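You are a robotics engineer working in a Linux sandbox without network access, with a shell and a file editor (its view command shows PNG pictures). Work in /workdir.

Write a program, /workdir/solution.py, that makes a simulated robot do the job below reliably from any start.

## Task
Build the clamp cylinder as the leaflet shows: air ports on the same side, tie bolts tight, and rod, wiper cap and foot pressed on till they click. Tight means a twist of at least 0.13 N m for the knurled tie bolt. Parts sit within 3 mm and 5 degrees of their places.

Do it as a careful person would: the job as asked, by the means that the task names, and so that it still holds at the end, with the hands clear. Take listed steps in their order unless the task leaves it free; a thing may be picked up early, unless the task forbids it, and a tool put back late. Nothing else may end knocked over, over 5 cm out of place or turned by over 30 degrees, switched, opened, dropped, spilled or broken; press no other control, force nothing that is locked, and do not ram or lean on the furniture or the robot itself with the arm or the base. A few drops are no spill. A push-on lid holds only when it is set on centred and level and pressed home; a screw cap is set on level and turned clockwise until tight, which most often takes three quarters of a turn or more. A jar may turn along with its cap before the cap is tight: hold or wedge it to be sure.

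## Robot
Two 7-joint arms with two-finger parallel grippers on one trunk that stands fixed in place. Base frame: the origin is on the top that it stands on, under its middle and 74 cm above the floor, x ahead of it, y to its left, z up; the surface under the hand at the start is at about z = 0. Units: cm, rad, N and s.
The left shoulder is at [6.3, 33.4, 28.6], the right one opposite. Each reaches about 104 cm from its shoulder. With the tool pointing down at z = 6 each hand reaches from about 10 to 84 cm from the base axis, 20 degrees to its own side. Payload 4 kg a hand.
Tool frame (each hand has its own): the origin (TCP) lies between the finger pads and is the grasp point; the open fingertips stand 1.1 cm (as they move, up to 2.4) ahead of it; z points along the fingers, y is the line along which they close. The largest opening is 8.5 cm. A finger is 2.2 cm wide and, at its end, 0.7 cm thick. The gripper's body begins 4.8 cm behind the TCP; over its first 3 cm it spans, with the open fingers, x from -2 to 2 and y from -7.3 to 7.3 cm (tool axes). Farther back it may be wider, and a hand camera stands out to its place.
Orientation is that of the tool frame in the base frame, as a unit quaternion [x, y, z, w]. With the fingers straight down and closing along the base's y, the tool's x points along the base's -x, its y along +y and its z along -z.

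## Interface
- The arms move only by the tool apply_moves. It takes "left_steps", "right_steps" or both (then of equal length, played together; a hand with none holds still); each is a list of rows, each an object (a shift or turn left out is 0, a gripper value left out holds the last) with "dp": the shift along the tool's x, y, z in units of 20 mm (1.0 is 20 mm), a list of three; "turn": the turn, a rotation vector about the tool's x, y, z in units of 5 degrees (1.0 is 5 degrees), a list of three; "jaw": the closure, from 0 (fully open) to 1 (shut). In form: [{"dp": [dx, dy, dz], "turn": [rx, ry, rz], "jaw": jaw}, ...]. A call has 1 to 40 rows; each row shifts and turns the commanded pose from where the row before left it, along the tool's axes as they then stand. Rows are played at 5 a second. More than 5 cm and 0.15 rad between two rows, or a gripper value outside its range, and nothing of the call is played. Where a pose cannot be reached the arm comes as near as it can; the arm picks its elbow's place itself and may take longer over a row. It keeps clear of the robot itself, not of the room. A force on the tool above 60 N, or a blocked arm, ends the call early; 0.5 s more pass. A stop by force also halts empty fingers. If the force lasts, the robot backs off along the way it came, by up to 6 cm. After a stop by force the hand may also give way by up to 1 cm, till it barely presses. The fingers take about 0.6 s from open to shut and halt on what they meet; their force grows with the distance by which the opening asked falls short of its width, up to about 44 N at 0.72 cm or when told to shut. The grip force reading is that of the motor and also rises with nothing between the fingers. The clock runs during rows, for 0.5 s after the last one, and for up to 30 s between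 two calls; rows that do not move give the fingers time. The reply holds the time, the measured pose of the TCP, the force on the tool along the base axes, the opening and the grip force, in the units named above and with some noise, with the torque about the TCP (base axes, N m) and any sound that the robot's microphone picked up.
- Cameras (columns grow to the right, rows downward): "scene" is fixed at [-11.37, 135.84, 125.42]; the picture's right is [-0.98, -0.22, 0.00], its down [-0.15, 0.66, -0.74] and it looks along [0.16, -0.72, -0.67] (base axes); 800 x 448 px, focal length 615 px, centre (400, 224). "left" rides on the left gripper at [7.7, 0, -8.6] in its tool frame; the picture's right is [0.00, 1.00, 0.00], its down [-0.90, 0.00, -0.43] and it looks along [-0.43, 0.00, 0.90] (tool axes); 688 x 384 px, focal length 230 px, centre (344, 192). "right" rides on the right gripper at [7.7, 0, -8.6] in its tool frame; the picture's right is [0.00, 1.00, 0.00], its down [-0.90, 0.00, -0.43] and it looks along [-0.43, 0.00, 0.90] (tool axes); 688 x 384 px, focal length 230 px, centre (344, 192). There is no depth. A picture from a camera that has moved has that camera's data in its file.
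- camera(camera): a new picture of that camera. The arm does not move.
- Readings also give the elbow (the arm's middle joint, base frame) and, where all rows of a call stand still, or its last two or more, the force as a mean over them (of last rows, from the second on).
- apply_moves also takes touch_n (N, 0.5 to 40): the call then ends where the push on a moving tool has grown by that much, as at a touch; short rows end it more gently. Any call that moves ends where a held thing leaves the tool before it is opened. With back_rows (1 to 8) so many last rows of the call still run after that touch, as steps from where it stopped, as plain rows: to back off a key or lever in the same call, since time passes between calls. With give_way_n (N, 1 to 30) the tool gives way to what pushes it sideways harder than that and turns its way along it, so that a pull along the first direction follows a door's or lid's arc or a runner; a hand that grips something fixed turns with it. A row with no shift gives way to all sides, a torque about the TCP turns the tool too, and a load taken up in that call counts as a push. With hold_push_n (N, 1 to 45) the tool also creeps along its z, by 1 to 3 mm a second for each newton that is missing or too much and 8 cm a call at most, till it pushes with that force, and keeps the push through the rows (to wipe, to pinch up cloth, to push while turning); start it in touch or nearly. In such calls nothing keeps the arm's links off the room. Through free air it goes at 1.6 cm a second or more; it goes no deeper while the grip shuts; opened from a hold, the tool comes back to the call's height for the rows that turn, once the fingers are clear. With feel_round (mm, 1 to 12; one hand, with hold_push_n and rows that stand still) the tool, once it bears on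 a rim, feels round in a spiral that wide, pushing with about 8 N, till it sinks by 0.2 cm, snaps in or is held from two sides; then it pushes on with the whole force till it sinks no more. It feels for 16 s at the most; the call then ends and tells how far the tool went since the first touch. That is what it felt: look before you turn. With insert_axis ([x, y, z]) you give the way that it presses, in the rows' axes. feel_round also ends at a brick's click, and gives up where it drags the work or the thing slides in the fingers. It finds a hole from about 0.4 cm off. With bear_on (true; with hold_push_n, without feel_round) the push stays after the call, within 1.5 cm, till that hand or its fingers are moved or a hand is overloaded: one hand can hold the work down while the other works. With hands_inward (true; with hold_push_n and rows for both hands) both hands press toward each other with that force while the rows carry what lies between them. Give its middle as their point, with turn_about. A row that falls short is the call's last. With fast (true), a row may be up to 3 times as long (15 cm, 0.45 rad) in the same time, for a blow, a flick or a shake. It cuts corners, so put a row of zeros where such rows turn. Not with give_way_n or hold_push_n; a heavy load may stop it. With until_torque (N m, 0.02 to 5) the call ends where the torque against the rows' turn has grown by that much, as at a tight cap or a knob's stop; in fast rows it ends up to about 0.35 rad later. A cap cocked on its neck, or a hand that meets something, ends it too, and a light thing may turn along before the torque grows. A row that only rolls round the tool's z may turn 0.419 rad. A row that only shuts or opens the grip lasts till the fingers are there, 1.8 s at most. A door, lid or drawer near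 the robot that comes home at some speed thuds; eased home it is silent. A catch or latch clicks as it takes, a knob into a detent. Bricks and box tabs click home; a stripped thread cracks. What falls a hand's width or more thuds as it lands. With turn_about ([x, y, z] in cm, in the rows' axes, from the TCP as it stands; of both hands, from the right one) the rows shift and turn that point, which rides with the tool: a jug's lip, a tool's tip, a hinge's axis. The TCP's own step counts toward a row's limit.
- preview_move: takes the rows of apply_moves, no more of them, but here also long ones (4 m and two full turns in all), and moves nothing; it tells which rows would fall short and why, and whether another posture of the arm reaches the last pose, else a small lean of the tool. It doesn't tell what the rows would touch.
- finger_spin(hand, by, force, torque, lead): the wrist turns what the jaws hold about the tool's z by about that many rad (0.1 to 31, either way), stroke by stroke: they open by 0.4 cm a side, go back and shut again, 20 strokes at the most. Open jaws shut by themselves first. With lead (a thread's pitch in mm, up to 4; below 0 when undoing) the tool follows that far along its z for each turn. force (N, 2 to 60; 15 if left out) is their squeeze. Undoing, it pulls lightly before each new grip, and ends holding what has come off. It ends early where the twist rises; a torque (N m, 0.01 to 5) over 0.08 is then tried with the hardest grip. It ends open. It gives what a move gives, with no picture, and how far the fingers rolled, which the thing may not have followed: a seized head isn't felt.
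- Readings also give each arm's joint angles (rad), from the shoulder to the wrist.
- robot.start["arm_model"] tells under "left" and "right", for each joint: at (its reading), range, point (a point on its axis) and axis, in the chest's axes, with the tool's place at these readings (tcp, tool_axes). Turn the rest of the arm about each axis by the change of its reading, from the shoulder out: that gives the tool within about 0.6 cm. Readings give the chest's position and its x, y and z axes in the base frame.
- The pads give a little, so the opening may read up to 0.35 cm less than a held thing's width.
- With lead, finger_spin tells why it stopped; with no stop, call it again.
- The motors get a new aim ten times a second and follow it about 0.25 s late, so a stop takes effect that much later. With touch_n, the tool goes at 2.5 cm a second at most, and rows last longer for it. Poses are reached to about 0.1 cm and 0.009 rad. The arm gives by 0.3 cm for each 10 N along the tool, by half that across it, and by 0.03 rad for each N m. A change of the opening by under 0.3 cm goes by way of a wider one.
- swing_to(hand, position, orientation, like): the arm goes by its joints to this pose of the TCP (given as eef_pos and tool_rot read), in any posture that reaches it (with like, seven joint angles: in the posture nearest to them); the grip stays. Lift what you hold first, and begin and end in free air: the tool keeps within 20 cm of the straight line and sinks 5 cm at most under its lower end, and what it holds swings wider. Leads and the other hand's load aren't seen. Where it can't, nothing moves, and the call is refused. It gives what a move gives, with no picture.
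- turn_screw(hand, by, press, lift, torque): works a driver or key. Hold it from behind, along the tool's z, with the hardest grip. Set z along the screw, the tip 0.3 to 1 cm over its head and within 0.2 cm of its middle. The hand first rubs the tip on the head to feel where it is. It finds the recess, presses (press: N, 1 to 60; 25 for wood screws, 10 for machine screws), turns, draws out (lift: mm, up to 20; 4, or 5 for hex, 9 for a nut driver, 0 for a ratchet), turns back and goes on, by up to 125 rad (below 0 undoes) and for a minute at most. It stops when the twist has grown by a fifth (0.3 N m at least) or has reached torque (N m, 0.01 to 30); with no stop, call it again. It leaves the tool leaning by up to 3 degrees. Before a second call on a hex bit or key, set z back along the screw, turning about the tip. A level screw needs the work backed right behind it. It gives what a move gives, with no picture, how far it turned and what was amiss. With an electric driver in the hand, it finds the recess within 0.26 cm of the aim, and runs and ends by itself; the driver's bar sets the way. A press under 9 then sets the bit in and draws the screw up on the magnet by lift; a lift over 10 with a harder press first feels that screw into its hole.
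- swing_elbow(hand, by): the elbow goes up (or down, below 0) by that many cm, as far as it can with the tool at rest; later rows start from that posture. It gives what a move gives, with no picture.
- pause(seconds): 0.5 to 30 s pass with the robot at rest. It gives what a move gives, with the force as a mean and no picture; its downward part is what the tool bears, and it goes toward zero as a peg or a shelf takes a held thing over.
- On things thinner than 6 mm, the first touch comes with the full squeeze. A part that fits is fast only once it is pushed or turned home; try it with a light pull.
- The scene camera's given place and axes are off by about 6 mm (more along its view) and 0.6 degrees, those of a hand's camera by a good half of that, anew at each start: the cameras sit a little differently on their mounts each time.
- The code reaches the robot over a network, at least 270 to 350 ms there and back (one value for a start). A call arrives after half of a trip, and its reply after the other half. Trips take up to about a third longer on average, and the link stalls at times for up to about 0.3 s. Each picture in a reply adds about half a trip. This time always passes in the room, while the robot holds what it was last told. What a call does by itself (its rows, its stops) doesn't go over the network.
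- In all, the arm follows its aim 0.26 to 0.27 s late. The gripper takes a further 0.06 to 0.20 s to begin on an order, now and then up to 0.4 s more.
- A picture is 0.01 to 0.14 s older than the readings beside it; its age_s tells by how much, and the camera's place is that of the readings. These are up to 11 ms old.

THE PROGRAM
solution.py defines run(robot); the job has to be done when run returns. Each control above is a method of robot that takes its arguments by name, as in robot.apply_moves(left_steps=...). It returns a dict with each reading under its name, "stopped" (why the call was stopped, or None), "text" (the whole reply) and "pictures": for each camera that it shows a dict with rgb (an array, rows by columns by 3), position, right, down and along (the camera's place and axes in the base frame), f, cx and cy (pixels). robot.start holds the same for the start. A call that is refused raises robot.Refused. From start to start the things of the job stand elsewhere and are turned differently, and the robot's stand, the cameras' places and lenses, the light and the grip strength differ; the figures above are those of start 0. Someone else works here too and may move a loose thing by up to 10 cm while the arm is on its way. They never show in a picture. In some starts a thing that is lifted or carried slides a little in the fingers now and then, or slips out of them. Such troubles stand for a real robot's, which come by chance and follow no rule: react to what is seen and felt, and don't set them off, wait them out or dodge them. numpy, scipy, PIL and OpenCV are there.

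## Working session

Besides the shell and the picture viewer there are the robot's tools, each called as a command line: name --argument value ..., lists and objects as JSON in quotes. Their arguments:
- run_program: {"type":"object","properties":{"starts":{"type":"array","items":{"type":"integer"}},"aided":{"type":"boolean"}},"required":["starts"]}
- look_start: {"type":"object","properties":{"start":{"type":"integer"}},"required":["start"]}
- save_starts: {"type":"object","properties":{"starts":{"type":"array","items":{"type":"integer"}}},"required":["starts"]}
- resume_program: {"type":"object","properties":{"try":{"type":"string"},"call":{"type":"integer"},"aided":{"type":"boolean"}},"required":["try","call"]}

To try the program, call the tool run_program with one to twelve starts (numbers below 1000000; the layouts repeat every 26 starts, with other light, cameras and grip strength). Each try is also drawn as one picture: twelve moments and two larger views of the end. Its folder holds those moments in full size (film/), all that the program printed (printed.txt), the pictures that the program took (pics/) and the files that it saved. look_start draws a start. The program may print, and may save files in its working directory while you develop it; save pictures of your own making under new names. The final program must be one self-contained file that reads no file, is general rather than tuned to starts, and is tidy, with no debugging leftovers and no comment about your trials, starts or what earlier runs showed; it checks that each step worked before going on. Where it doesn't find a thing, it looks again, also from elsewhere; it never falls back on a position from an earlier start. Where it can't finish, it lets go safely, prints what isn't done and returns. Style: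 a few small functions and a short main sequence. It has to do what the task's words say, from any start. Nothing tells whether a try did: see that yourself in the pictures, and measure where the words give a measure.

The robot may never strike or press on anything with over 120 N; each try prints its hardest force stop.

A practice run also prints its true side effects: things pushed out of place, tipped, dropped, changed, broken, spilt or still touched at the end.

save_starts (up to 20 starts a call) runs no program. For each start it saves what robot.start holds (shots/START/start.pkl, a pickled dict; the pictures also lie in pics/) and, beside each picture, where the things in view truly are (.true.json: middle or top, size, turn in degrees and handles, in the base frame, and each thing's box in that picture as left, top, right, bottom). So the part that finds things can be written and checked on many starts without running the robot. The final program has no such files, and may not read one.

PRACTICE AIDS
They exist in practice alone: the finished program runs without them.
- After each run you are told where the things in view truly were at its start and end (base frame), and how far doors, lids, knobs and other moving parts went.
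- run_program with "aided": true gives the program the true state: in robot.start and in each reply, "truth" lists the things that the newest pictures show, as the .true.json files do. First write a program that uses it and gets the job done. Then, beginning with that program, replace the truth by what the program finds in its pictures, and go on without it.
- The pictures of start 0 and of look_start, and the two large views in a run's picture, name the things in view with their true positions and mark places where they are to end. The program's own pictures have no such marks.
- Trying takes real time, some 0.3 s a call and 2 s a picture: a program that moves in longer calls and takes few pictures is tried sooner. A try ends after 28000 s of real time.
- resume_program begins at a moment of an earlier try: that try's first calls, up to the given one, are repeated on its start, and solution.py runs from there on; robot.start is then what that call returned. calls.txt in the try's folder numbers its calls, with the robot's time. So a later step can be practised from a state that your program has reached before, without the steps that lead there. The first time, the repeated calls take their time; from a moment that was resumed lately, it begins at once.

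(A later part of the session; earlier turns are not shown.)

```bash
cd /workdir; sed -n '/== red wiper/,$p' runs/015_start9/trace.txt | cut -c1-150; for s in 4 9; do grep "tightened" runs/015_start$s/trace.txt | awk '{printf "%s:%s ", $4,$5}'; echo; done
```

```text
 1333.2 == red wiper cap 
 1349.0   locate red wiper cap left -190 0 True [ 28.47 -25.95   0.  ] moved 0.3  TRUE d=[ 0.03 -0.05] z=[0.0, 1.9] yaw=-34.0 tilt=0
 1358.0   held left gap 3.43 32.7 hold [-0.03  0.    2.96]
 1361.7   over gate -180 bottom z 22.21 TRUE d=[0.09 0.03] z=[22.2, 24.1] yaw=-24.0 tilt=0
 1364.0    lower 21.1 -> 21.07 aim [0. 0.] at [0.1  0.04] F [-0.1, -0.1, -1.0] 
 1366.9    lower 20.0 -> 20.0 aim [0. 0.] at [-0. -0.] F [0.8, -0.5, 0.4] 
 1368.3    lower 19.7 -> 19.63 aim [0. 0.] at [-0.03 -0.08] F [-0.8, -0.4, -0.8] 
 1371.0    lower 18.6 -> 18.7 aim [0. 0.] at [ 0.03 -0.01] F [0.1, -0.4, -0.1] 
 1372.8    lower 17.3 -> 17.28 aim [0. 0.] at [-0.09 -0.02] F [-0.7, 0.2, -0.1] 
 1375.7    lower 16.2 -> 16.12 aim [0. 0.] at [-0.    0.01] F [-0.4, 1.1, 0.3] 
 1377.6    lower 15.3 -> 15.93 aim [0. 0.] at [-0.    0.02] F [-0.2, 0.0, 0.6] STOP
 1379.4    lower 15.55 -> 15.92 aim [0.01 0.01] at [0.   0.04] F [0.3, 0.9, -0.2] STOP
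 1382.6    lower 15.55 -> 15.95 aim [-0.03 -0.07] at [-0.03 -0.02] F [-0.5, 0.6, 0.1] STOP
 1385.2    lower 15.55 -> 16.32 aim [ 0.13 -0.03] at [0.03 0.01] F [-1.2, 2.8, -1.3] STOP
 1389.0    lower 15.55 -> 15.94 aim [-0.13  0.07] at [-0.05 -0.04] F [0.1, 0.2, -0.6] STOP
 1392.4    lower 15.55 -> 15.95 aim [0.05 0.15] at [0.04 0.05] F [-0.8, 0.7, 0.6] STOP
 1395.1    lower 15.55 -> 16.25 aim [ 0.07 -0.15] at [ 0.05 -0.02] F [-0.6, 0.9, 0.6] STOP
 1398.9    lower 15.55 -> 16.02 aim [-0.15 -0.13] at [-0.08 -0.11] F [-0.5, 1.5, -1.2] STOP
 1402.4    lower 15.55 -> 15.59 aim [-0.09  0.15] at [-0.03  0.1 ] F [0.6, -0.3, 0.1] 
 1410.1    play left 16 {'touch_n': 18} [31.04  5.02 19.73] -180.1 gap 1.93 0.0 F [-0.2, 0.5, 1.4] Mz 0.02 snap stopped in row 15 (left hand): the for
 1412.3   after TRUE d=[-0.01  0.09] z=[15.4, 17.3] yaw=-24.0 tilt=0 
 1412.3 == dust boot 
 1419.2   locate dust boot left 70 0 True [26.15 -5.58  0.  ] moved 0.3  TRUE d=[-0.05 -0.02] z=[0.0, 2.0] yaw=132.0 tilt=0
 1427.0   held left gap 2.74 32.9 hold [-0.04  0.    2.84]
 1429.6   over gate 90 bottom z 22.22 TRUE d=[-0.03 -0.03] z=[22.3, 24.4] yaw=152.0 tilt=1
 1432.0    lower 21.1 -> 21.2 aim [0. 0.] at [0.08 0.01] F [0.1, 0.1, -0.5] 
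 1435.0    lower 20.0 -> 20.06 aim [0. 0.] at [-0.15  0.03] F [-0.1, 0.3, -0.3] 
 1436.4    lower 19.7 -> 19.62 aim [0. 0.] at [ 0.12 -0.04] F [-0.2, -0.3, 0.8] 
 1439.1    lower 18.6 -> 18.57 aim [0. 0.] at [-0.01 -0.02] F [0.1, 1.0, 0.8] 
 1441.8    lower 16.9 -> 17.19 aim [0. 0.] at [-0.04  0.02] F [0.6, 0.3, 0.9] STOP
 1444.2   after TRUE d=[-0.01 -0.01] z=[17.3, 19.3] yaw=152.0 tilt=0 
 1444.2 == clamp foot 
 1454.3   locate clamp foot right -190 0 True [ 51.31 -29.97   0.  ] moved 0.1  TRUE d=[ 0.09 -0.03] z=[0.0, 2.7] yaw=-106.0 tilt=0
 1462.7   held right gap 4.17 32.8 hold [ 0.   -0.    3.75]
 1467.0   over gate -180 bottom z 22.25 TRUE d=[ 0.07 -0.03] z=[22.2, 24.9] yaw=-97.0 tilt=0
 1469.3    lower 21.1 -> 20.92 aim [0. 0.] at [-0.09 -0.03] F [0.3, -0.3, 0.0] 
 1472.0    lower 20.0 -> 20.1 aim [0. 0.] at [-0.    0.02] F [0.5, -0.3, -1.4] 
 1474.2    play right 6 {'touch_n': 5} [30.98  5.04 23.28] -180.0 gap 4.17 32.6 F [-0.3, -0.4, 0.6] Mz 0.0 snap stopped in row 6 (right hand): the for
 1474.2    lower 19.1 -> 19.53 aim [0. 0.] at [-0.02  0.05] F [-0.3, -0.4, 0.6] STOP
 1484.1   after TRUE d=[-0.01  0.09] z=[19.5, 22.2] yaw=-97.0 tilt=0 
 1484.1 PRINT done
225:556 45:456 315:503 135:493 225:3 45:29 315:5 135:8 
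225:586 45:487 315:496 135:515 225:1 45:45 315:10 135:12 
```

```bash
cd /workdir && ls && wc -l src/*.py dev/*.py
```

```text
dev
pics
runs
shots
solution.py
src
start0
tmp
   40 src/a_head.py
   84 src/b_parts.py
  250 src/c_view.py
  165 src/d_arm.py
  184 src/e_bench.py
  256 src/f_steps.py
   45 src/g_main.py
    4 dev/build.py
   68 dev/cal_test.py
   13 dev/data.py
   71 dev/exp1.py
  114 dev/exp2.py
   25 dev/exp3.py
   38 dev/lib0.py
    3 dev/mk.py
   47 dev/mock.py
   77 dev/motion.py
   35 dev/off.py
    7 dev/truth.py
   97 dev/wrap.py
 1623 total
```

```bash
cd /workdir && cat src/a_head.py src/b_parts.py src/c_view.py
```

```text
"""Assembles the clamp cylinder with two arms and their hand cameras. Lengths in cm, angles in degrees."""
from contextlib import suppress
from dataclasses import dataclass

import cv2
import numpy as np
from scipy import ndimage
from scipy.spatial.transform import Rotation as Rot

UP = np.array([0.0, 0.0, 1.0])


class Setback(Exception):
    """A step did not work as planned; it may be tried again."""


def wrap(angle):
    return (angle + 180) % 360 - 180


def heading(angle):
    return np.array([np.cos(np.radians(angle)), np.sin(np.radians(angle)), 0.0])


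def bearing(vector):
    return np.degrees(np.arctan2(vector[1], vector[0]))


def about(axis, angle):
    return Rot.from_euler(axis, angle, degrees=True)


def at_height(point, z):
    return np.array([point[0], point[1], z], float)


def apart(a, b):
    return np.hypot(a[0] - b[0], a[1] - b[1])


# ---------------------------------------------------------------- the parts

@dataclass(frozen=True)
class Kind:
    """A kind of part. Heights are counted from its bottom."""
    name: str
    tubes: tuple            # its shape as tubes: inner radius, outer radius, bottom, top
    marks: tuple            # rings of colour seen from above: colours, height, inner radius, outer radius, share
    width: float            # where it is gripped
    tips: float             # height of the fingertips in that grip
    racked: float = None    # height at which it waits in the rack

    @property
    def radius(self):
        return 5.1 if self is FRONT_CAP else max(tube[1] for tube in self.tubes)

    @property
    def height(self):
        return max(tube[3] for tube in self.tubes)

    @property
    def rest(self):
        return self.racked or 0.0

    @property
    def sunk(self):
        """The height below which it is hidden where it waits."""
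        return -1 if self.racked is None else RACK_TOP - .1

    @property
    def marks_at_rest(self):
        return [(colours, z + self.rest, *ring) for colours, z, *ring in self.marks]


def ring_kind(name, colour, inner, outer, height, tips):
    marks = [(colour, height, inner + .2, outer - .1, .8), ('mat', height, outer + .4, outer + 1, .6)]
    if inner > 1:
        marks.append(('mat', height / 2, 0, .6, .5))
    return Kind(name, ((inner, outer, 0, height),), tuple(marks), 2 * outer, tips)


BUFFER = ring_kind('yellow buffer', 'yellow', .78, 1.8, .97, .4)
SEAL = ring_kind('blue piston seal', 'blue', 1.26, 2.47, .8, .12)
GUIDE_RING = ring_kind('black guide ring', 'black', 1.26, 2.4, .8, .12)
PLATE = ring_kind('piston plate', 'metal', 1.27, 2.43, .8, .12)
WIPER = ring_kind('red wiper cap', 'red', .76, 1.7, 1.85, .6)
BOOT = Kind('dust boot', ((.78, 1.35, 0, 2.0),),
            (('black', 2.0, 0, 1.25, .85), ('black', 1.0, 0, 1.1, .85), ('mat', 1.5, 2.0, 2.6, .8)), 2.7, .5)
PISTON = Kind('piston', ((0, .65, 0, 1.6), (0, 2.43, 1.6, 2.4), (.53, 1.2, 2.4, 4.8)),
              (('metal', 2.4, 1.2, 2.2, .8), ('mat wood', 2.4, 2.9, 3.5, .6)), 2.4, 2.9, racked=2.4)
ROD = Kind('piston rod', ((0, .45, 0, 1.4), (0, 1.5, 1.4, 1.8), (0, .7, 1.8, 13.85), (0, .45, 13.85, 15.22)),
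           (('metal', 1.8, .8, 1.4, .6), ('metal', 15.0, 0, .5, .6), ('wood', 1.4, 1.9, 2.4, .6)), 1.4, 11.8, racked=2.6)
BARREL = Kind('cylinder barrel', ((2.56, 2.8, 0, 10.03),),
              (('olive', 10, 0, 2.7, .8), ('olive', 3, 0, 2.4, .8), ('mat', 10, 3.4, 4, .5)), 5.6, 8.5)
FRONT_CAP = Kind('front end cap', ((1.0, 1.35, 2.2, 3.9),),
                 (('metal', 2.2, 2.2, 3.3, .8), ('mat', 2.2, 5.2, 5.8, .6)), 3.4, 2.5)
BUSH = Kind('bronze bush', ((.76, .95, 0, 2.4), (.76, 1.3, 2.4, 3.22)),
            (('bronze glare', 3.2, .7, 1.2, .7), ('mat', 3.2, 1.8, 2.4, .7)), 2.6, 2.55)
BOLT = Kind('knurled tie bolt', ((0, .3, 0, 12.5), (0, .87, 12.5, 15.36)),
            (('metal', 15.4, 0, .7, .8), ('mat wood', 15.4, 1.3, 1.8, .6)), 1.8, 13.9, racked=0.0)
FOOT = Kind('clamp foot', ((0, .8, 0, 2.0), (0, 2.07, 2.0, 2.68)),
            (('metal', 2.7, 0, .9, .85), ('metal', 2.7, .9, 1.9, .85), ('mat', 2.7, 2.6, 3.2, .7)), 4.2, 1.5)
KIT = {BUFFER: 2, PISTON: 1, SEAL: 1, GUIDE_RING: 1, PLATE: 1, ROD: 1, BARREL: 1, FRONT_CAP: 1, BUSH: 1, BOLT: 4,
       WIPER: 1, BOOT: 1, FOOT: 1}
FIXTURE_MARKS = (('metal', 2.6, 2.2, 3.3, .8), ('black', 1.5, 5.0, 5.8, .7))
HOLE_PITCH = 2.75
RACK_TOP = 4.0


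@dataclass(eq=False)
class Part:
    """A part and the place of the middle of its bottom; port is the way that its air port faces."""
    kind: Kind
    pos: np.ndarray
    port: float = 0.0

    @property
    def posts(self):
        """The room that it takes, as upright posts: x, y, radius, top."""
        tubes = [(tube[1], tube[3]) for tube in self.kind.tubes] + [(5.1, 2.2)] * (self.kind is FRONT_CAP)
        return [(*self.pos[:2], radius, self.pos[2] + top) for radius, top in tubes]



# ---------------------------------------------------------------- pictures

# Colours relative to the mat: the range of log(red/green), of log(blue/green) and of log(brightness).
COLOURS = {
    'mat': ((-.06, .07), (-.04, .04), (-1.0, .5)),
    'yellow': ((.24, .5), (-1.3, -.42), (-.5, .6)),
    'blue': ((-.55, -.1), (.4, .85), (-.5, .4)),
    'red': ((.75, 1.6), (-.1, .3), (-.9, .4)),
    'metal': ((.18, .29), (.07, .18), (.1, 1.3)),
    'black': ((.15, .28), (.06, .18), (-1.6, -.28)),
    'bronze': ((.24, .38), (-.3, -.07), (-.35, .8)),
    'glare': ((.12, .3), (-.2, .04), (.5, 1.3)),
    'olive': ((.18, .38), (-.28, -.08), (-1.6, .5)),
    'wood': ((.37, .52), (-.28, -.07), (-.4, .4)),
}
COLOUR_SLACK = np.array([.05, .05, .12], np.float32)
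FINGER_ROW = 228
CELL = .4
GRID = np.stack(np.meshgrid(np.arange(-14, 72, CELL), np.arange(-90, 90, CELL), indexing='ij'), -1)


class View:
    """A picture from a hand camera, with the pose of the hand."""

    def __init__(self, arm, picture):
        self.arm, self.pos, self.rot = arm, arm.pos, arm.rot
        self.focal, self.centre = picture['f'], np.array([picture['cx'], picture['cy']]) - .5
        self.rgb = rgb = np.asarray(picture['rgb'], np.float32)
        green = (rgb[..., 1] > 1.1 * rgb[..., 0]) & (rgb[..., 1] > 1.05 * rgb[..., 2]) & (rgb[..., 1] > 40)
        log = np.log(rgb + 8) - np.log(np.median(rgb[green] if green.any() else rgb[0], 0) + 8)
        self.tint = np.dstack([log[..., 0] - log[..., 1], log[..., 2] - log[..., 1], log.mean(2)])
        self.masks = {}

    @property
    def eye(self):
        return self.pos + self.rot.apply(self.arm.mount[3:])

    def project(self, points, mount=None):
        mount = self.arm.mount if mount is None else mount
        axes = (self.rot * Rot.from_rotvec(mount[:3])).as_matrix()
        local = (points - self.pos - self.rot.apply(mount[3:])) @ axes
        return local[..., :2] / np.maximum(local[..., 2:], .1) * self.focal + self.centre

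    def mask(self, colours):
        """How well each pixel has one of the named colours, from 0 to 1."""
        for name in set(colours.split()) - set(self.masks):
            low, high = np.array(COLOURS[name], np.float32).T
            excess = (self.tint - np.clip(self.tint, low, high)) / COLOUR_SLACK
            self.masks[name] = np.exp(-.5 * (excess ** 2).sum(2))
        return np.max([self.masks[name] for name in colours.split()], 0)

    def plan(self, colours, z):
        """The colour mask as seen from above at height z, on the grid of the bench."""
        pixels = self.project(np.dstack([GRID, np.full(GRID.shape[:2], z)]))
        return sample(self.mask(colours)[:FINGER_ROW], pixels)


def sample(image, pixels):
    return cv2.remap(image, np.clip(pixels, -9, 9999).astype(np.float32), None, cv2.INTER_LINEAR)


def likeness(view, marks):
    """For each place on the bench, how well the picture shows these rings of colour round it."""
    steps = np.arange(-16, 17) * CELL
    radius = np.hypot(steps, steps[:, None])
    score = 1.0
    for colours, z, inner, outer, share in marks:
        ring = ((radius >= inner) & (radius <= outer)).astype(np.float32)
        score = score * np.clip(cv2.filter2D(view.plan(colours, z), -1, ring / ring.sum()) / share, 0, 1.1)
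    return score


def peaks(score, least):
    """The local maxima of a score over the bench, as (score, place), best first."""
    score = ndimage.gaussian_filter(score, 1)
    cells = np.argwhere((score == ndimage.maximum_filter(score, 7)) & (score > least))
    return sorted(((score[i, j], GRID[i, j]) for i, j in cells), key=lambda peak: -peak[0])


# ---------------------------------------------------------------- edge fitting
# An outline is an array (n, 2, 3): points on edges, each with a second point a little farther along its edge.

def circle(radius, z, centre=(0, 0)):
    count = int(np.clip(radius * 24, 14, 48))
    turn = np.linspace(0, 2 * np.pi, count, endpoint=False)[:, None] + [0, .01]
    return np.stack([centre[0] + radius * np.cos(turn), centre[1] + radius * np.sin(turn), 0 * turn + z], -1)


def rectangle(half_x, half_y, z):
    run = np.linspace(-.85, .85, 14)[:, None] + [0, .001]
    one = np.ones_like(run)
    sides = [(one, run), (-one, run), (run, one), (run, -one)]
    return np.vstack([np.stack([x * half_x, y * half_y, one * z], -1) for x, y in sides])


def corner_circles(radius, z, half_x, half_y):
    return np.vstack([circle(radius, z, (x, y)) for x in (-half_x, half_x) for y in (-half_y, half_y)])


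def unhidden(outline, tubes, eye):
    """The part of an outline that is not hidden from the eye by tubes (inner, outer, bottom, top)."""
    ray = eye - outline[:, 0]
    ray /= np.linalg.norm(ray, axis=1, keepdims=True)
    path = outline[:, :1] + ray[:, None] * np.geomspace(.1, 16, 60)[:, None]
    r, z = np.hypot(path[..., 0], path[..., 1]), path[..., 2]
    hidden = np.any([(r >= inner) & (r < outer) & (z > bottom) & (z < top) for inner, outer, bottom, top in tubes], (0, 2))
    return outline[~hidden]


def normals(pixels):
    along = pixels[..., 1, :] - pixels[..., 0, :]
    return along[..., ::-1] * [-1, 1] / np.linalg.norm(along, axis=-1, keepdims=True)


def contrast(view, points, across):
    """The step in colour across an edge at these pixels, from 0 to 1."""
    step = sample(view.rgb, points + .7 * across) - sample(view.rgb, points - .7 * across)
    step = np.linalg.norm(step, axis=-1)
    inside = (points > 1).all(-1) & (points < np.array(view.rgb.shape[1::-1]) - 2).all(-1)
    return inside * step / (step + 35)


def match(view, outlines):
    """For each of several outlines (m, n, 2, 3), how well it lies on the edges of the picture."""
    pixels = view.project(outlines)
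    return contrast(view, pixels[:, :, 0], normals(pixels)).mean(1)


def snap(view, pixels, reach):
    """For each point of a projected outline, the best edge near it: its place, normal and weight."""
    across, steps = normals(pixels), np.arange(-reach, reach + .01, .2)
    strength = contrast(view, pixels[:, :1] + across[:, None] * steps[:, None], across[:, None])
    strength = ndimage.gaussian_filter1d(strength, 1.5, mode='nearest')
    best = (strength * (1 - .25 * (steps / reach) ** 2)).argmax(1)
    weight = strength[np.arange(len(best)), best] * (best > 0) * (best < len(steps) - 1)
    return pixels[:, 0] + across * steps[best, None], across, weight


def fit_edges(views, draw, guess, spread, reaches=(2.5, 1.6, 1.6)):
    """The parameters, about spread from the guess, for which the outlines that draw projects lie on edges."""
    offset = np.zeros(len(guess))
    for reach in reaches:
        edges = [snap(view, pixels, reach) for view, pixels in zip(views, draw(guess + offset * spread))]
        place, across, weight = (np.concatenate(column) for column in zip(*edges))

        def misfit(trial):
            return ((np.vstack(draw(guess + trial * spread))[:, 0] - place) * across).sum(1)

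        start = misfit(offset)
        slope = np.stack([(misfit(offset + step) - start) * 100 for step in np.eye(len(guess)) / 100], 1)
        change, scale = 0 * offset, reach
        for _ in range(8):
            trust = slope.T * weight ** 2 / (1 + ((start + slope @ change) / scale) ** 2)
            change = -np.linalg.solve(trust @ slope + .5 * np.eye(len(guess)), trust @ start + .5 * offset)
            scale = max(scale / 2, reach / 5)
        offset += change
    return guess + offset * spread


def placed(outline, rot, pos):
    return outline @ rot.as_matrix().T + pos


def seek(view, outline, span, step=.08):
    """The level shift, up to span, that best puts an outline on the edges of the picture."""
    steps = np.arange(-span, span + .001, step)
    shifts = np.stack(np.meshgrid(steps, steps, [0]), -1).reshape(-1, 3)
    return shifts[match(view, outline + shifts[:, None, None]).argmax()]


# ---------------------------------------------------------------- finding parts

FIXTURE_OUTLINE = np.vstack([rectangle(3.5, 3.5, 2.6), rectangle(6, 6.6, .7), corner_circles(.565, .92, 5.1, 5.7)])
CAP_OUTLINE = np.vstack([rectangle(3.5, 3.5, 2.2), corner_circles(.42, 2.2, HOLE_PITCH, HOLE_PITCH)])


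def agreed(views, marks):
    """The likeness on which the best two views agree."""
    scores = np.sort([likeness(view, marks) for view in views], 0)
    return np.sqrt(scores[-1] * scores[-2])


def square_pose(view, outline, pos, span):
    """The place and turn, near pos, at which an outline with corners best lies on the picture's edges."""
    poses = [(pos + seek(view, placed(outline, about('z', yaw), pos), span, span / 5), yaw) for yaw in range(0, 180, 3)]
    return poses[match(view, np.array([placed(outline, about('z', yaw), pos) for pos, yaw in poses])).argmax()]


def port_side(views, pos, yaw):
    """Of the four sides of an end cap, the one with the air port: a brass nipple with a blue collar."""
    def shows(colours, radius, side):
        points = pos + 1.6 * UP + radius * heading(side) + np.linspace(-.3, .3, 5)[:, None] * heading(side + 90)
        return sum(sample(view.mask(colours), view.project(points[None])).mean() for view in views)

    return max(yaw + np.arange(0, 360, 90), key=lambda side: shows('blue', 4.85, side) * (shows('yellow', 4.2, side) + .2))


def outline_of(part, eye):
    """The edges of a part that can be seen from the eye, about its own bottom."""
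    if part.kind is FRONT_CAP:
        return placed(CAP_OUTLINE, about('z', part.port), 0)
    edges = [circle(radius, z) for inner, outer, bottom, top in part.kind.tubes
             for radius, z in ((outer, top), (outer, bottom), (inner, top)) if radius and z + part.pos[2] > part.kind.sunk]
    return unhidden(np.vstack(edges), part.kind.tubes, eye - part.pos)


def refine(view, part, span):
    """Moves a part's place, by up to span, to where the picture shows its edges; tells how well they fit."""
    outline = outline_of(part, view.eye)
    start = part.pos + seek(view, outline + part.pos, span)

    def shape(x):
        return placed(outline, about('z', x[2]), [x[0], x[1], start[2]])

    spread = np.array([.2, .2, 3 if part.kind is FRONT_CAP else .01])
    x = fit_edges([view], lambda x: [view.project(shape(x))], np.r_[start[:2], 0], spread)
    part.pos, part.port = at_height(x, start[2]), part.port + x[2]
    return match(view, shape(x)[None])[0]


def locate(view, part, others, span):
    """Finds a part in a picture within span of where it was, and tells whether it is there."""
    for score, place in sorted(peaks(likeness(view, part.kind.marks_at_rest), .45),
                               key=lambda peak: apart(peak[1], part.pos) / 20 - peak[0]):
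        if apart(place, part.pos) < span and all(apart(place, other.pos) > other.kind.radius + 1 for other in others):
            part.pos = at_height(place, part.kind.rest)
            if part.kind is FRONT_CAP:
                part.pos, yaw = square_pose(view, CAP_OUTLINE, part.pos, .6)
                part.port = port_side([view], part.pos, yaw)
            refine(view, part, .64)
            return True
    return False


def calibrate(views, centre, yaw):
    """Fits the fixture's place and turn, and with them the cameras' places on the hands."""
    arms = list({view.arm: None for view in views})

    def draw(x):
        outline = placed(FIXTURE_OUTLINE, about('z', x[2]), at_height(x, 0))
        return [view.project(outline, x[3:].reshape(-1, 6)[arms.index(view.arm)]) for view in views]

    guess = np.r_[centre[:2], yaw, np.ravel([arm.mount for arm in arms])]
    spread = np.array([1, 1, 3] + [.01, .01, .01, .4, .4, .6] * len(arms))
    x = fit_edges(views, draw, guess, spread, (8, 6, 5, 4, 3, 2, 1.6, 1.6))
    for arm, mount in zip(arms, x[3:].reshape(-1, 6)):
        arm.mount = mount
    return at_height(x, 0), x[2]
```

```bash
cd /workdir && cat src/d_arm.py src/e_bench.py
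```

```text
# ---------------------------------------------------------------- the arms

GAPS = (0, 1.26, 2.52, 3.82, 5.13, 6.87, 8.52)
JAWS = (1, .85, .7, .55, .4, .2, 0)
FINGER_LENGTHS = (2.4, 2.44, 2.39, 2.27, 2.07, 1.68, 1.08)
FINGER_WIDTH = 2.2
UPPER_ARM, FOREARM, WRIST_LENGTH = 42.2, 31.4, 31
NEAR_REACH, FAR_REACH = 25.2, 71
WRIST_RANGE = 150
ROW_LENGTH, ROW_TURN = 4.5, 8


def jaw(gap):
    return float(np.interp(gap, GAPS, JAWS))


def finger_length(gap):
    """How far the fingertips stand ahead of the TCP."""
    return np.interp(gap, GAPS, FINGER_LENGTHS)


def pointing(yaw, tilt=0):
    """The tool pointing down with its camera looking toward yaw; tilt leans it to the camera's side."""
    return Rot.from_euler('ZY', [yaw, 180 - tilt], degrees=True)


def hand_spheres(gap):
    """The hand as spheres in the tool frame: x, y, z, radius."""
    tip = finger_length(gap)
    finger = ((.1, tip - 1.1, 1.1), (.6, tip - 3, 1.4), (1.2, -3, 1.9), (1.1, -6, 2.2))
    fingers = [(0, side * (gap / 2 + y), z, radius) for side in (-1, 1) for y, z, radius in finger]
    return np.array(fingers + [(0, 0, -9.3, 4.3), (0, 0, -15, 4.5), (0, 0, -21, 4.7), (7.7, 0, -8.6, 3)])


def line(start, end, length=ROW_LENGTH, angle=ROW_TURN):
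    """The poses from one pose to another, in steps of at most this length and angle."""
    shift, turn = end[0] - start[0], (start[1].inv() * end[1]).as_rotvec()
    count = int(np.ceil(max(np.linalg.norm(shift) / length, np.degrees(np.linalg.norm(turn)) / angle, 1)))
    return [(start[0] + shift * k, start[1] * Rot.from_rotvec(turn * k)) for k in np.arange(1, count + 1) / count]


class Arm:
    """One arm. While it carries a part, hold is the place of that part's bottom in the tool frame."""

    def __init__(self, robot, side, readings):
        self.robot, self.side, self.readings = robot, side, readings
        self.outward = 1 if side == 'left' else -1
        self.shoulder = np.array([6.3, 33.4 * self.outward, 28.6])
        self.aim, self.part, self.hold, self.clicked = self.rot, None, None, False
        picture, to_tool = robot.start['pictures'][side], self.rot.inv()
        axes = Rot.from_matrix(np.transpose([picture[axis] for axis in ('right', 'down', 'along')]))
        self.mount = np.r_[(to_tool * axes).as_rotvec(), to_tool.apply(picture['position'] - self.pos)]

    pos = property(lambda self: np.array(self.readings[self.side + '_eef_pos'], float))
    rot = property(lambda self: Rot.from_quat(self.readings[self.side + '_tool_rot']))
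    gap = property(lambda self: self.readings[self.side + '_finger_gap'])
    joints = property(lambda self: np.degrees(self.readings[self.side + '_joint angles']))
    yaw = property(lambda self: bearing(self.rot.apply([0, 1, 0])) - 90)
    tilt = property(lambda self: np.degrees(np.arcsin(-self.rot.apply([1, 0, 0])[2])))
    bottom = property(lambda self: self.pos + self.rot.apply(self.hold))

    def winding(self, pos, yaw):
        """How far the wrist is turned from the middle of its range in this pose."""
        return wrap(yaw - bearing(pos - self.shoulder) - 180)

    def wrist(self, pos, rot):
        """Where the wrist is in this pose, from the shoulder."""
        return pos - rot.apply([0, 0, WRIST_LENGTH]) - self.shoulder

    def reaches(self, pos, rot):
        return NEAR_REACH <= np.linalg.norm(self.wrist(pos, rot)) <= FAR_REACH

    def arc(self, pos, yaw, tilt):
        """Level poses round the shoulder from the present pose to this one, within the range of the wrist."""
        wound = -self.outward * (self.joints[4] + self.joints[6])
        wound += wrap(self.winding(self.pos, self.yaw) - wound)
        start = np.array([apart(self.pos, self.shoulder), bearing(self.pos - self.shoulder), wound, self.tilt])
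        end = np.array([apart(pos, self.shoulder), bearing(pos - self.shoulder), self.winding(pos, yaw), tilt])
        out, swing, wind, lean = end - start
        length = np.hypot(out, np.radians(swing) * max(start[0], end[0]))
        count = int(max(length / ROW_LENGTH, np.hypot(swing + wind, lean) / ROW_TURN)) + 2
        return [(at_height(self.shoulder + radius * heading(azimuth), 0), pointing(azimuth + 180 + wound, leaning))
                for radius, azimuth, wound, leaning in np.linspace(start, end, count)]

    def rows(self, poses):
        return [{'dp': (rot.inv().apply(next_pos - pos) / 2).tolist(),
                 'turn': ((rot.inv() * next_rot).as_rotvec(degrees=True) / 5).tolist()}
                for (pos, rot), (next_pos, next_rot) in zip([(self.pos, self.rot)] + poses, poses)]

    def can_follow(self, poses):
        rows = self.rows(poses[::-(len(poses) // 40 + 1)][::-1])
        try:
            return 'fall short' not in self.robot.preview_move(**{self.side + '_steps': rows})['text']
        except self.robot.Refused:
            return False

    def play(self, rows, **limits):
        """Plays rows, and tells whether they ran to their end without meeting the given limit."""
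        for first in range(0, len(rows), 40):
            reply = self.robot.apply_moves(**{self.side + '_steps': rows[first:first + 40]}, **limits)
            self.readings.update(reply)
            self.clicked |= 'snap' in str(reply.get('heard'))
            if self.part and self.gap < self.part.kind.width - .8:
                name, self.part = self.part.kind.name, None
                raise Setback(f'the {name} slipped out of the fingers')
            if reply['stopped'] and not limits:
                raise Setback(reply['stopped'])
            if reply['stopped']:
                return False
        return True

    def move(self, pos, step=ROW_LENGTH, gap=None, **limits):
        rows = self.rows(line((self.pos, self.rot), (pos, self.aim), step))
        if gap is not None:
            rows[0]['jaw'] = jaw(gap)
        return self.play(rows, **limits)

    def raise_elbow(self):
        """Brings a wandering elbow back over the line to the wrist, where the upper arm then leans forward."""
        wrist = self.wrist(self.pos, self.rot)
        length = np.linalg.norm(wrist)
        bend = np.arccos(min((UPPER_ARM ** 2 + length ** 2 - FOREARM ** 2) / (2 * UPPER_ARM * length), 1))
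        if abs(self.joints[2]) > 20 and np.degrees(np.arcsin(wrist[2] / length) + bend) < 85:
            with suppress(self.robot.Refused):
                self.readings.update(self.robot.swing_elbow(hand=self.side, by=30))

    def unwind(self):
        """Takes a plain posture high over the bench: elbow up and wrist in the middle of its range."""
        azimuth = bearing(self.pos - self.shoulder)
        pos = at_height(self.shoulder + np.clip(apart(self.pos, self.shoulder), 40, 50) * heading(azimuth), 36)
        self.move(at_height(self.pos, 36))
        with suppress(self.robot.Refused):
            self.readings.update(self.robot.swing_to(
                hand=self.side, position=pos.tolist(), orientation=pointing(azimuth + 180).as_quat().tolist(),
                like=[-self.outward * float(np.radians(azimuth)), .3, 0, 1.4, 0, 1.4, 0]))
        self.aim = self.rot

    def settle(self, pos, tolerance=.08):
        """Takes out the small error that a move has left."""
        for _ in range(3):
            if np.abs(pos - self.pos).max() > 1:
                raise Setback('the hand did not get where it should')
            if np.abs(pos - self.pos).max() > tolerance:
                self.move(pos)

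    def lower(self, point, step, touch):
        """Brings the held part over the point, then down to it or till it touches; gives the height reached."""
        end = point - self.aim.apply(self.hold), self.aim
        over = at_height(end[0], self.pos[2]), self.aim
        if apart(over[0], self.pos) > 1.5:
            raise Setback('the hand is not over its goal')
        self.play(self.rows([over, over] + line(over, end, step)), touch_n=touch)
        return self.bottom[2]

    def set_gap(self, gap):
        self.play([{'jaw': jaw(gap)}])

    def let_go(self):
        part, self.part = self.part, None
        self.set_gap(part.kind.width + 1.1)

    def look(self):
        return View(self, self.robot.camera(camera=self.side)['pictures'][self.side])


# ---------------------------------------------------------------- the bench

LOOKOUTS = ((48, 31, 0), (48, 12, 0), (34, 12, 12), (27, 12, 25), (37, 31, 20))
LOOKOUT_HEIGHT = 33
ROBOT_POSTS = ((6.3, 33.4, 5, 99), (6.3, -33.4, 5, 99), (0, 0, 5.5, 11), (0, 0, 3, 99))
SIDE_ROOM, HEAD_ROOM = 2.0, 1.5


def spread_out(cells, radius):
    return ndimage.distance_transform_edt(~cells) * CELL <= radius


def broad(cells, radius):
    """The patches of cells that are broad enough to hold a disc."""
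    return spread_out(~spread_out(~cells, radius), radius)


def largest(cells):
    labels = ndimage.label(cells)[0]
    return cells & (labels == np.bincount(labels[cells], minlength=1).argmax())


def cell_posts(cells, top):
    every = np.s_[::4, ::4]
    return np.dstack([GRID, np.full(cells.shape, 2 * CELL), np.broadcast_to(top, cells.shape)])[every][cells[every]]


def level_room(centres, posts):
    return np.linalg.norm(centres[:, None, :2] - posts[:, :2], axis=2) - posts[:, 2]


def crowding(posts, gap, pos, rot):
    """How badly the hand in this pose comes near to things; 0 where it has room."""
    spheres = hand_spheres(gap)
    centres = pos + rot.apply(spheres[:, :3])
    posts = posts[level_room(centres[-1:], posts)[0] < 25]
    room = np.hypot(level_room(centres, posts).clip(0), (centres[:, 2:] - posts[:, 3]).clip(0)) - spheres[:, 3:]
    return ((SIDE_ROOM - room).clip(0) ** 2).sum()


class Bench:
    """What is known of the bench: the fixture, the loose and the fitted parts, and whatever else stands there."""

    def __init__(self, robot):
        readings = dict(robot.start)
        self.arms = [Arm(robot, side, readings) for side in ('left', 'right')]
        self.loose, self.fitted = [], []
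        self.centre = self.port = None
        self.clutter = self.rack = np.zeros((0, 4))
        self.edges = {1: 0, -1: 0}

    def posts(self, but=None):
        parts = [post for part in self.loose + self.fitted if part is not but for post in part.posts]
        fixture = [(*self.centre[:2], 8.5, 1), (*self.centre[:2], 5, 3)] if self.centre is not None else []
        return np.vstack([self.clutter, self.rack, *parts, *fixture])

    def missing(self):
        kinds = [part.kind for part in self.loose + self.fitted]
        return [kind for kind, count in KIT.items() if kinds.count(kind) < count]

    # ---- moving about

    def route(self, arm, pos, yaw, tilt=0):
        """The poses that take the hand over everything to pos, or to as near above it as there is room."""
        spheres, posts = hand_spheres(arm.gap), self.posts(but=arm.part)
        if arm.part:
            spheres = np.vstack([spheres, (*arm.hold - [0, 0, arm.part.kind.radius], arm.part.kind.radius)])
        arc, needs, floors = arm.arc(pos, yaw, tilt), [], []
        tallest = max([RACK_TOP] + [part.kind.height for part in self.loose if part.kind.racked is None])
        for place, rot in arc:
            centres = place + rot.apply(spheres[:, :3])
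            lows = centres[:, 2] - spheres[:, 3] - HEAD_ROOM
            near = level_room(centres, posts) < spheres[:, 3:] + SIDE_ROOM
            needs.append(((near * posts[:, 3]).max(1, initial=0) - lows).max())
            floors.append(tallest - lows.min())
        end = max(pos[2], needs[-1])
        heights = np.maximum(ndimage.maximum_filter1d(needs, 3), floors if apart(arm.pos, pos) > 3 else 0)
        heights[[0, -1]] = np.maximum(heights[[0, -1]], [arm.pos[2], end])
        heights = np.minimum(np.maximum.accumulate(heights), np.maximum.accumulate(heights[::-1])[::-1])
        corners = [(arm.pos, arm.rot)]
        for (place, rot), z, need in zip(arc, heights, needs):
            options = sorted(np.arange(need, 60, .5), key=lambda option: abs(option - z))
            z = next((option for option in [z] + options if arm.reaches(at_height(place, option), rot)), z)
            corners.append((at_height(place, z), rot))
        corners.append((at_height(pos, end), arc[-1][1]))
        return [pose for start, stop in zip(corners, corners[1:]) for pose in line(start, stop)]

    def travel(self, arm, pos, yaw, tilt=0):
        for _ in range(2):
            poses = self.route(arm, pos, yaw, tilt)
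            arm.aim = pointing(yaw, tilt)
            arm.play(arm.rows(poses + poses[-1:]))
            if np.linalg.norm(arm.pos - poses[-1][0]) < .8 and (arm.aim.inv() * arm.rot).magnitude() < .05:
                return arm.raise_elbow()
        raise Setback(f'the {arm.side} hand could not get where it should')

    def park(self, arm):
        """Takes a hand out of the way, as far to its own side as there is bench."""
        spots = [at_height(arm.shoulder + 37 * heading(arm.outward * azimuth), 30) for azimuth in (55, 40, 25, 10, 0)]
        spot = next((spot for spot in spots if abs(spot[1]) + 16 < self.edges[arm.outward]), spots[-1])
        if np.linalg.norm(arm.pos - spot) > 5:
            self.travel(arm, spot, bearing(spot - arm.shoulder) + 180)

    def make_way(self, arm):
        self.park(self.arms[arm is self.arms[0]])

    # ---- looking round

    def look_from(self, arm, lookouts):
        views = []
        for lookout in lookouts:
            if arm.can_follow(self.route(arm, *lookout)):
                self.travel(arm, *lookout)
                views.append(arm.look())
        return views

    def look_over(self):
        """Pictures of the whole bench from above."""
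        views = []
        lookouts = {arm: [(np.array([x, y * arm.outward, LOOKOUT_HEIGHT]), 180, tilt) for x, y, tilt in LOOKOUTS]
                    for arm in self.arms}
        for arm in sorted(self.arms, key=lambda arm: arm.pos[1] * arm.outward):
            arm.unwind()
            self.travel(arm, *lookouts[arm][0])
        for arm in self.arms:
            views += self.look_from(arm, lookouts[arm])
        return views

    def look_round_bases(self):
        """Pictures of what the robot itself hides from above."""
        views = []
        for arm in self.arms:
            self.make_way(arm)
            for azimuth in arm.outward * np.array([-55, 35, 60, 90]):
                if abs((arm.shoulder + 40 * heading(azimuth))[1]) + 10 < self.edges[arm.outward]:
                    views += self.look_from(arm, [(at_height(arm.shoulder + 28 * heading(azimuth), 28), azimuth + 180, 22)])
        return views

    def look_at_fixture(self):
        """Close pictures of the fixture, by each hand from three sides."""
        views = []
        for arm in self.arms[::-1]:
            self.make_way(arm)
            yaws = bearing(self.centre - arm.shoulder) + 180 + np.array([-80, 0, 80])
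            views += self.look_from(arm, [(self.centre + side * heading(yaw + 90) + z * UP, yaw)
                                          for yaw, side, z in zip(yaws, (-3, 0, 3), (10, 17, 10))])
        return views

    def take_stock(self, views):
        """Works out from the pictures where the loose parts, the rack and other things stand."""
        fixture = np.linalg.norm(GRID - self.centre[:2], axis=2) < 8.5
        bare = np.max([view.plan('mat', 0) for view in views], 0) > .4
        clutter = broad(~ndimage.binary_opening(bare, iterations=2) & ~fixture, 5.5)
        rows = np.arange(len(GRID))[:, None]
        depth = (rows - np.maximum.accumulate(rows * ~clutter)) * CELL
        rack = largest(spread_out((agreed(views, [('wood', RACK_TOP, 0, .8, .7)]) > .6) & ~clutter, .8))
        across = GRID[0, largest(bare).sum(0) * CELL > 12, 1]
        self.edges = {1: across.max(initial=0), -1: -across.min(initial=0)}
        self.clutter, self.rack = cell_posts(clutter, np.minimum(2 + 2.5 * depth, 27)), cell_posts(rack, RACK_TOP)
        self.loose, sightings = [], []
        for kind in self.missing():
            room = ~(clutter | rack | fixture) if kind.racked is None else spread_out(rack, 2)
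            sightings += [(*peak, kind) for peak in peaks(agreed(views, kind.marks_at_rest) * room, .42)]
        for score, place, kind in sorted(sightings, key=lambda sighting: -sighting[0]):
            if kind in self.missing() and all(apart(place, part.pos) > kind.radius + part.kind.radius for part in self.loose):
                self.loose.append(Part(kind, at_height(place, kind.rest)))

    def survey(self):
        """Finds the fixture, if it is not known yet, and all parts that are still to be fitted."""
        views = self.look_over()
        if self.centre is None:
            sightings = peaks(agreed(views, FIXTURE_MARKS), .5)
            if not sightings:
                raise Setback('the fixture was not found')
            self.centre = at_height(sightings[0][1], 0)
            self.take_stock(views)
            close = self.look_at_fixture()
            self.centre, yaw = calibrate(close + views, *square_pose(close[1], FIXTURE_OUTLINE, self.centre, 1.2))
            self.port = port_side(close, self.centre, yaw)
        self.take_stock(views)
        if self.missing():
            self.take_stock(views + self.look_round_bases())
```

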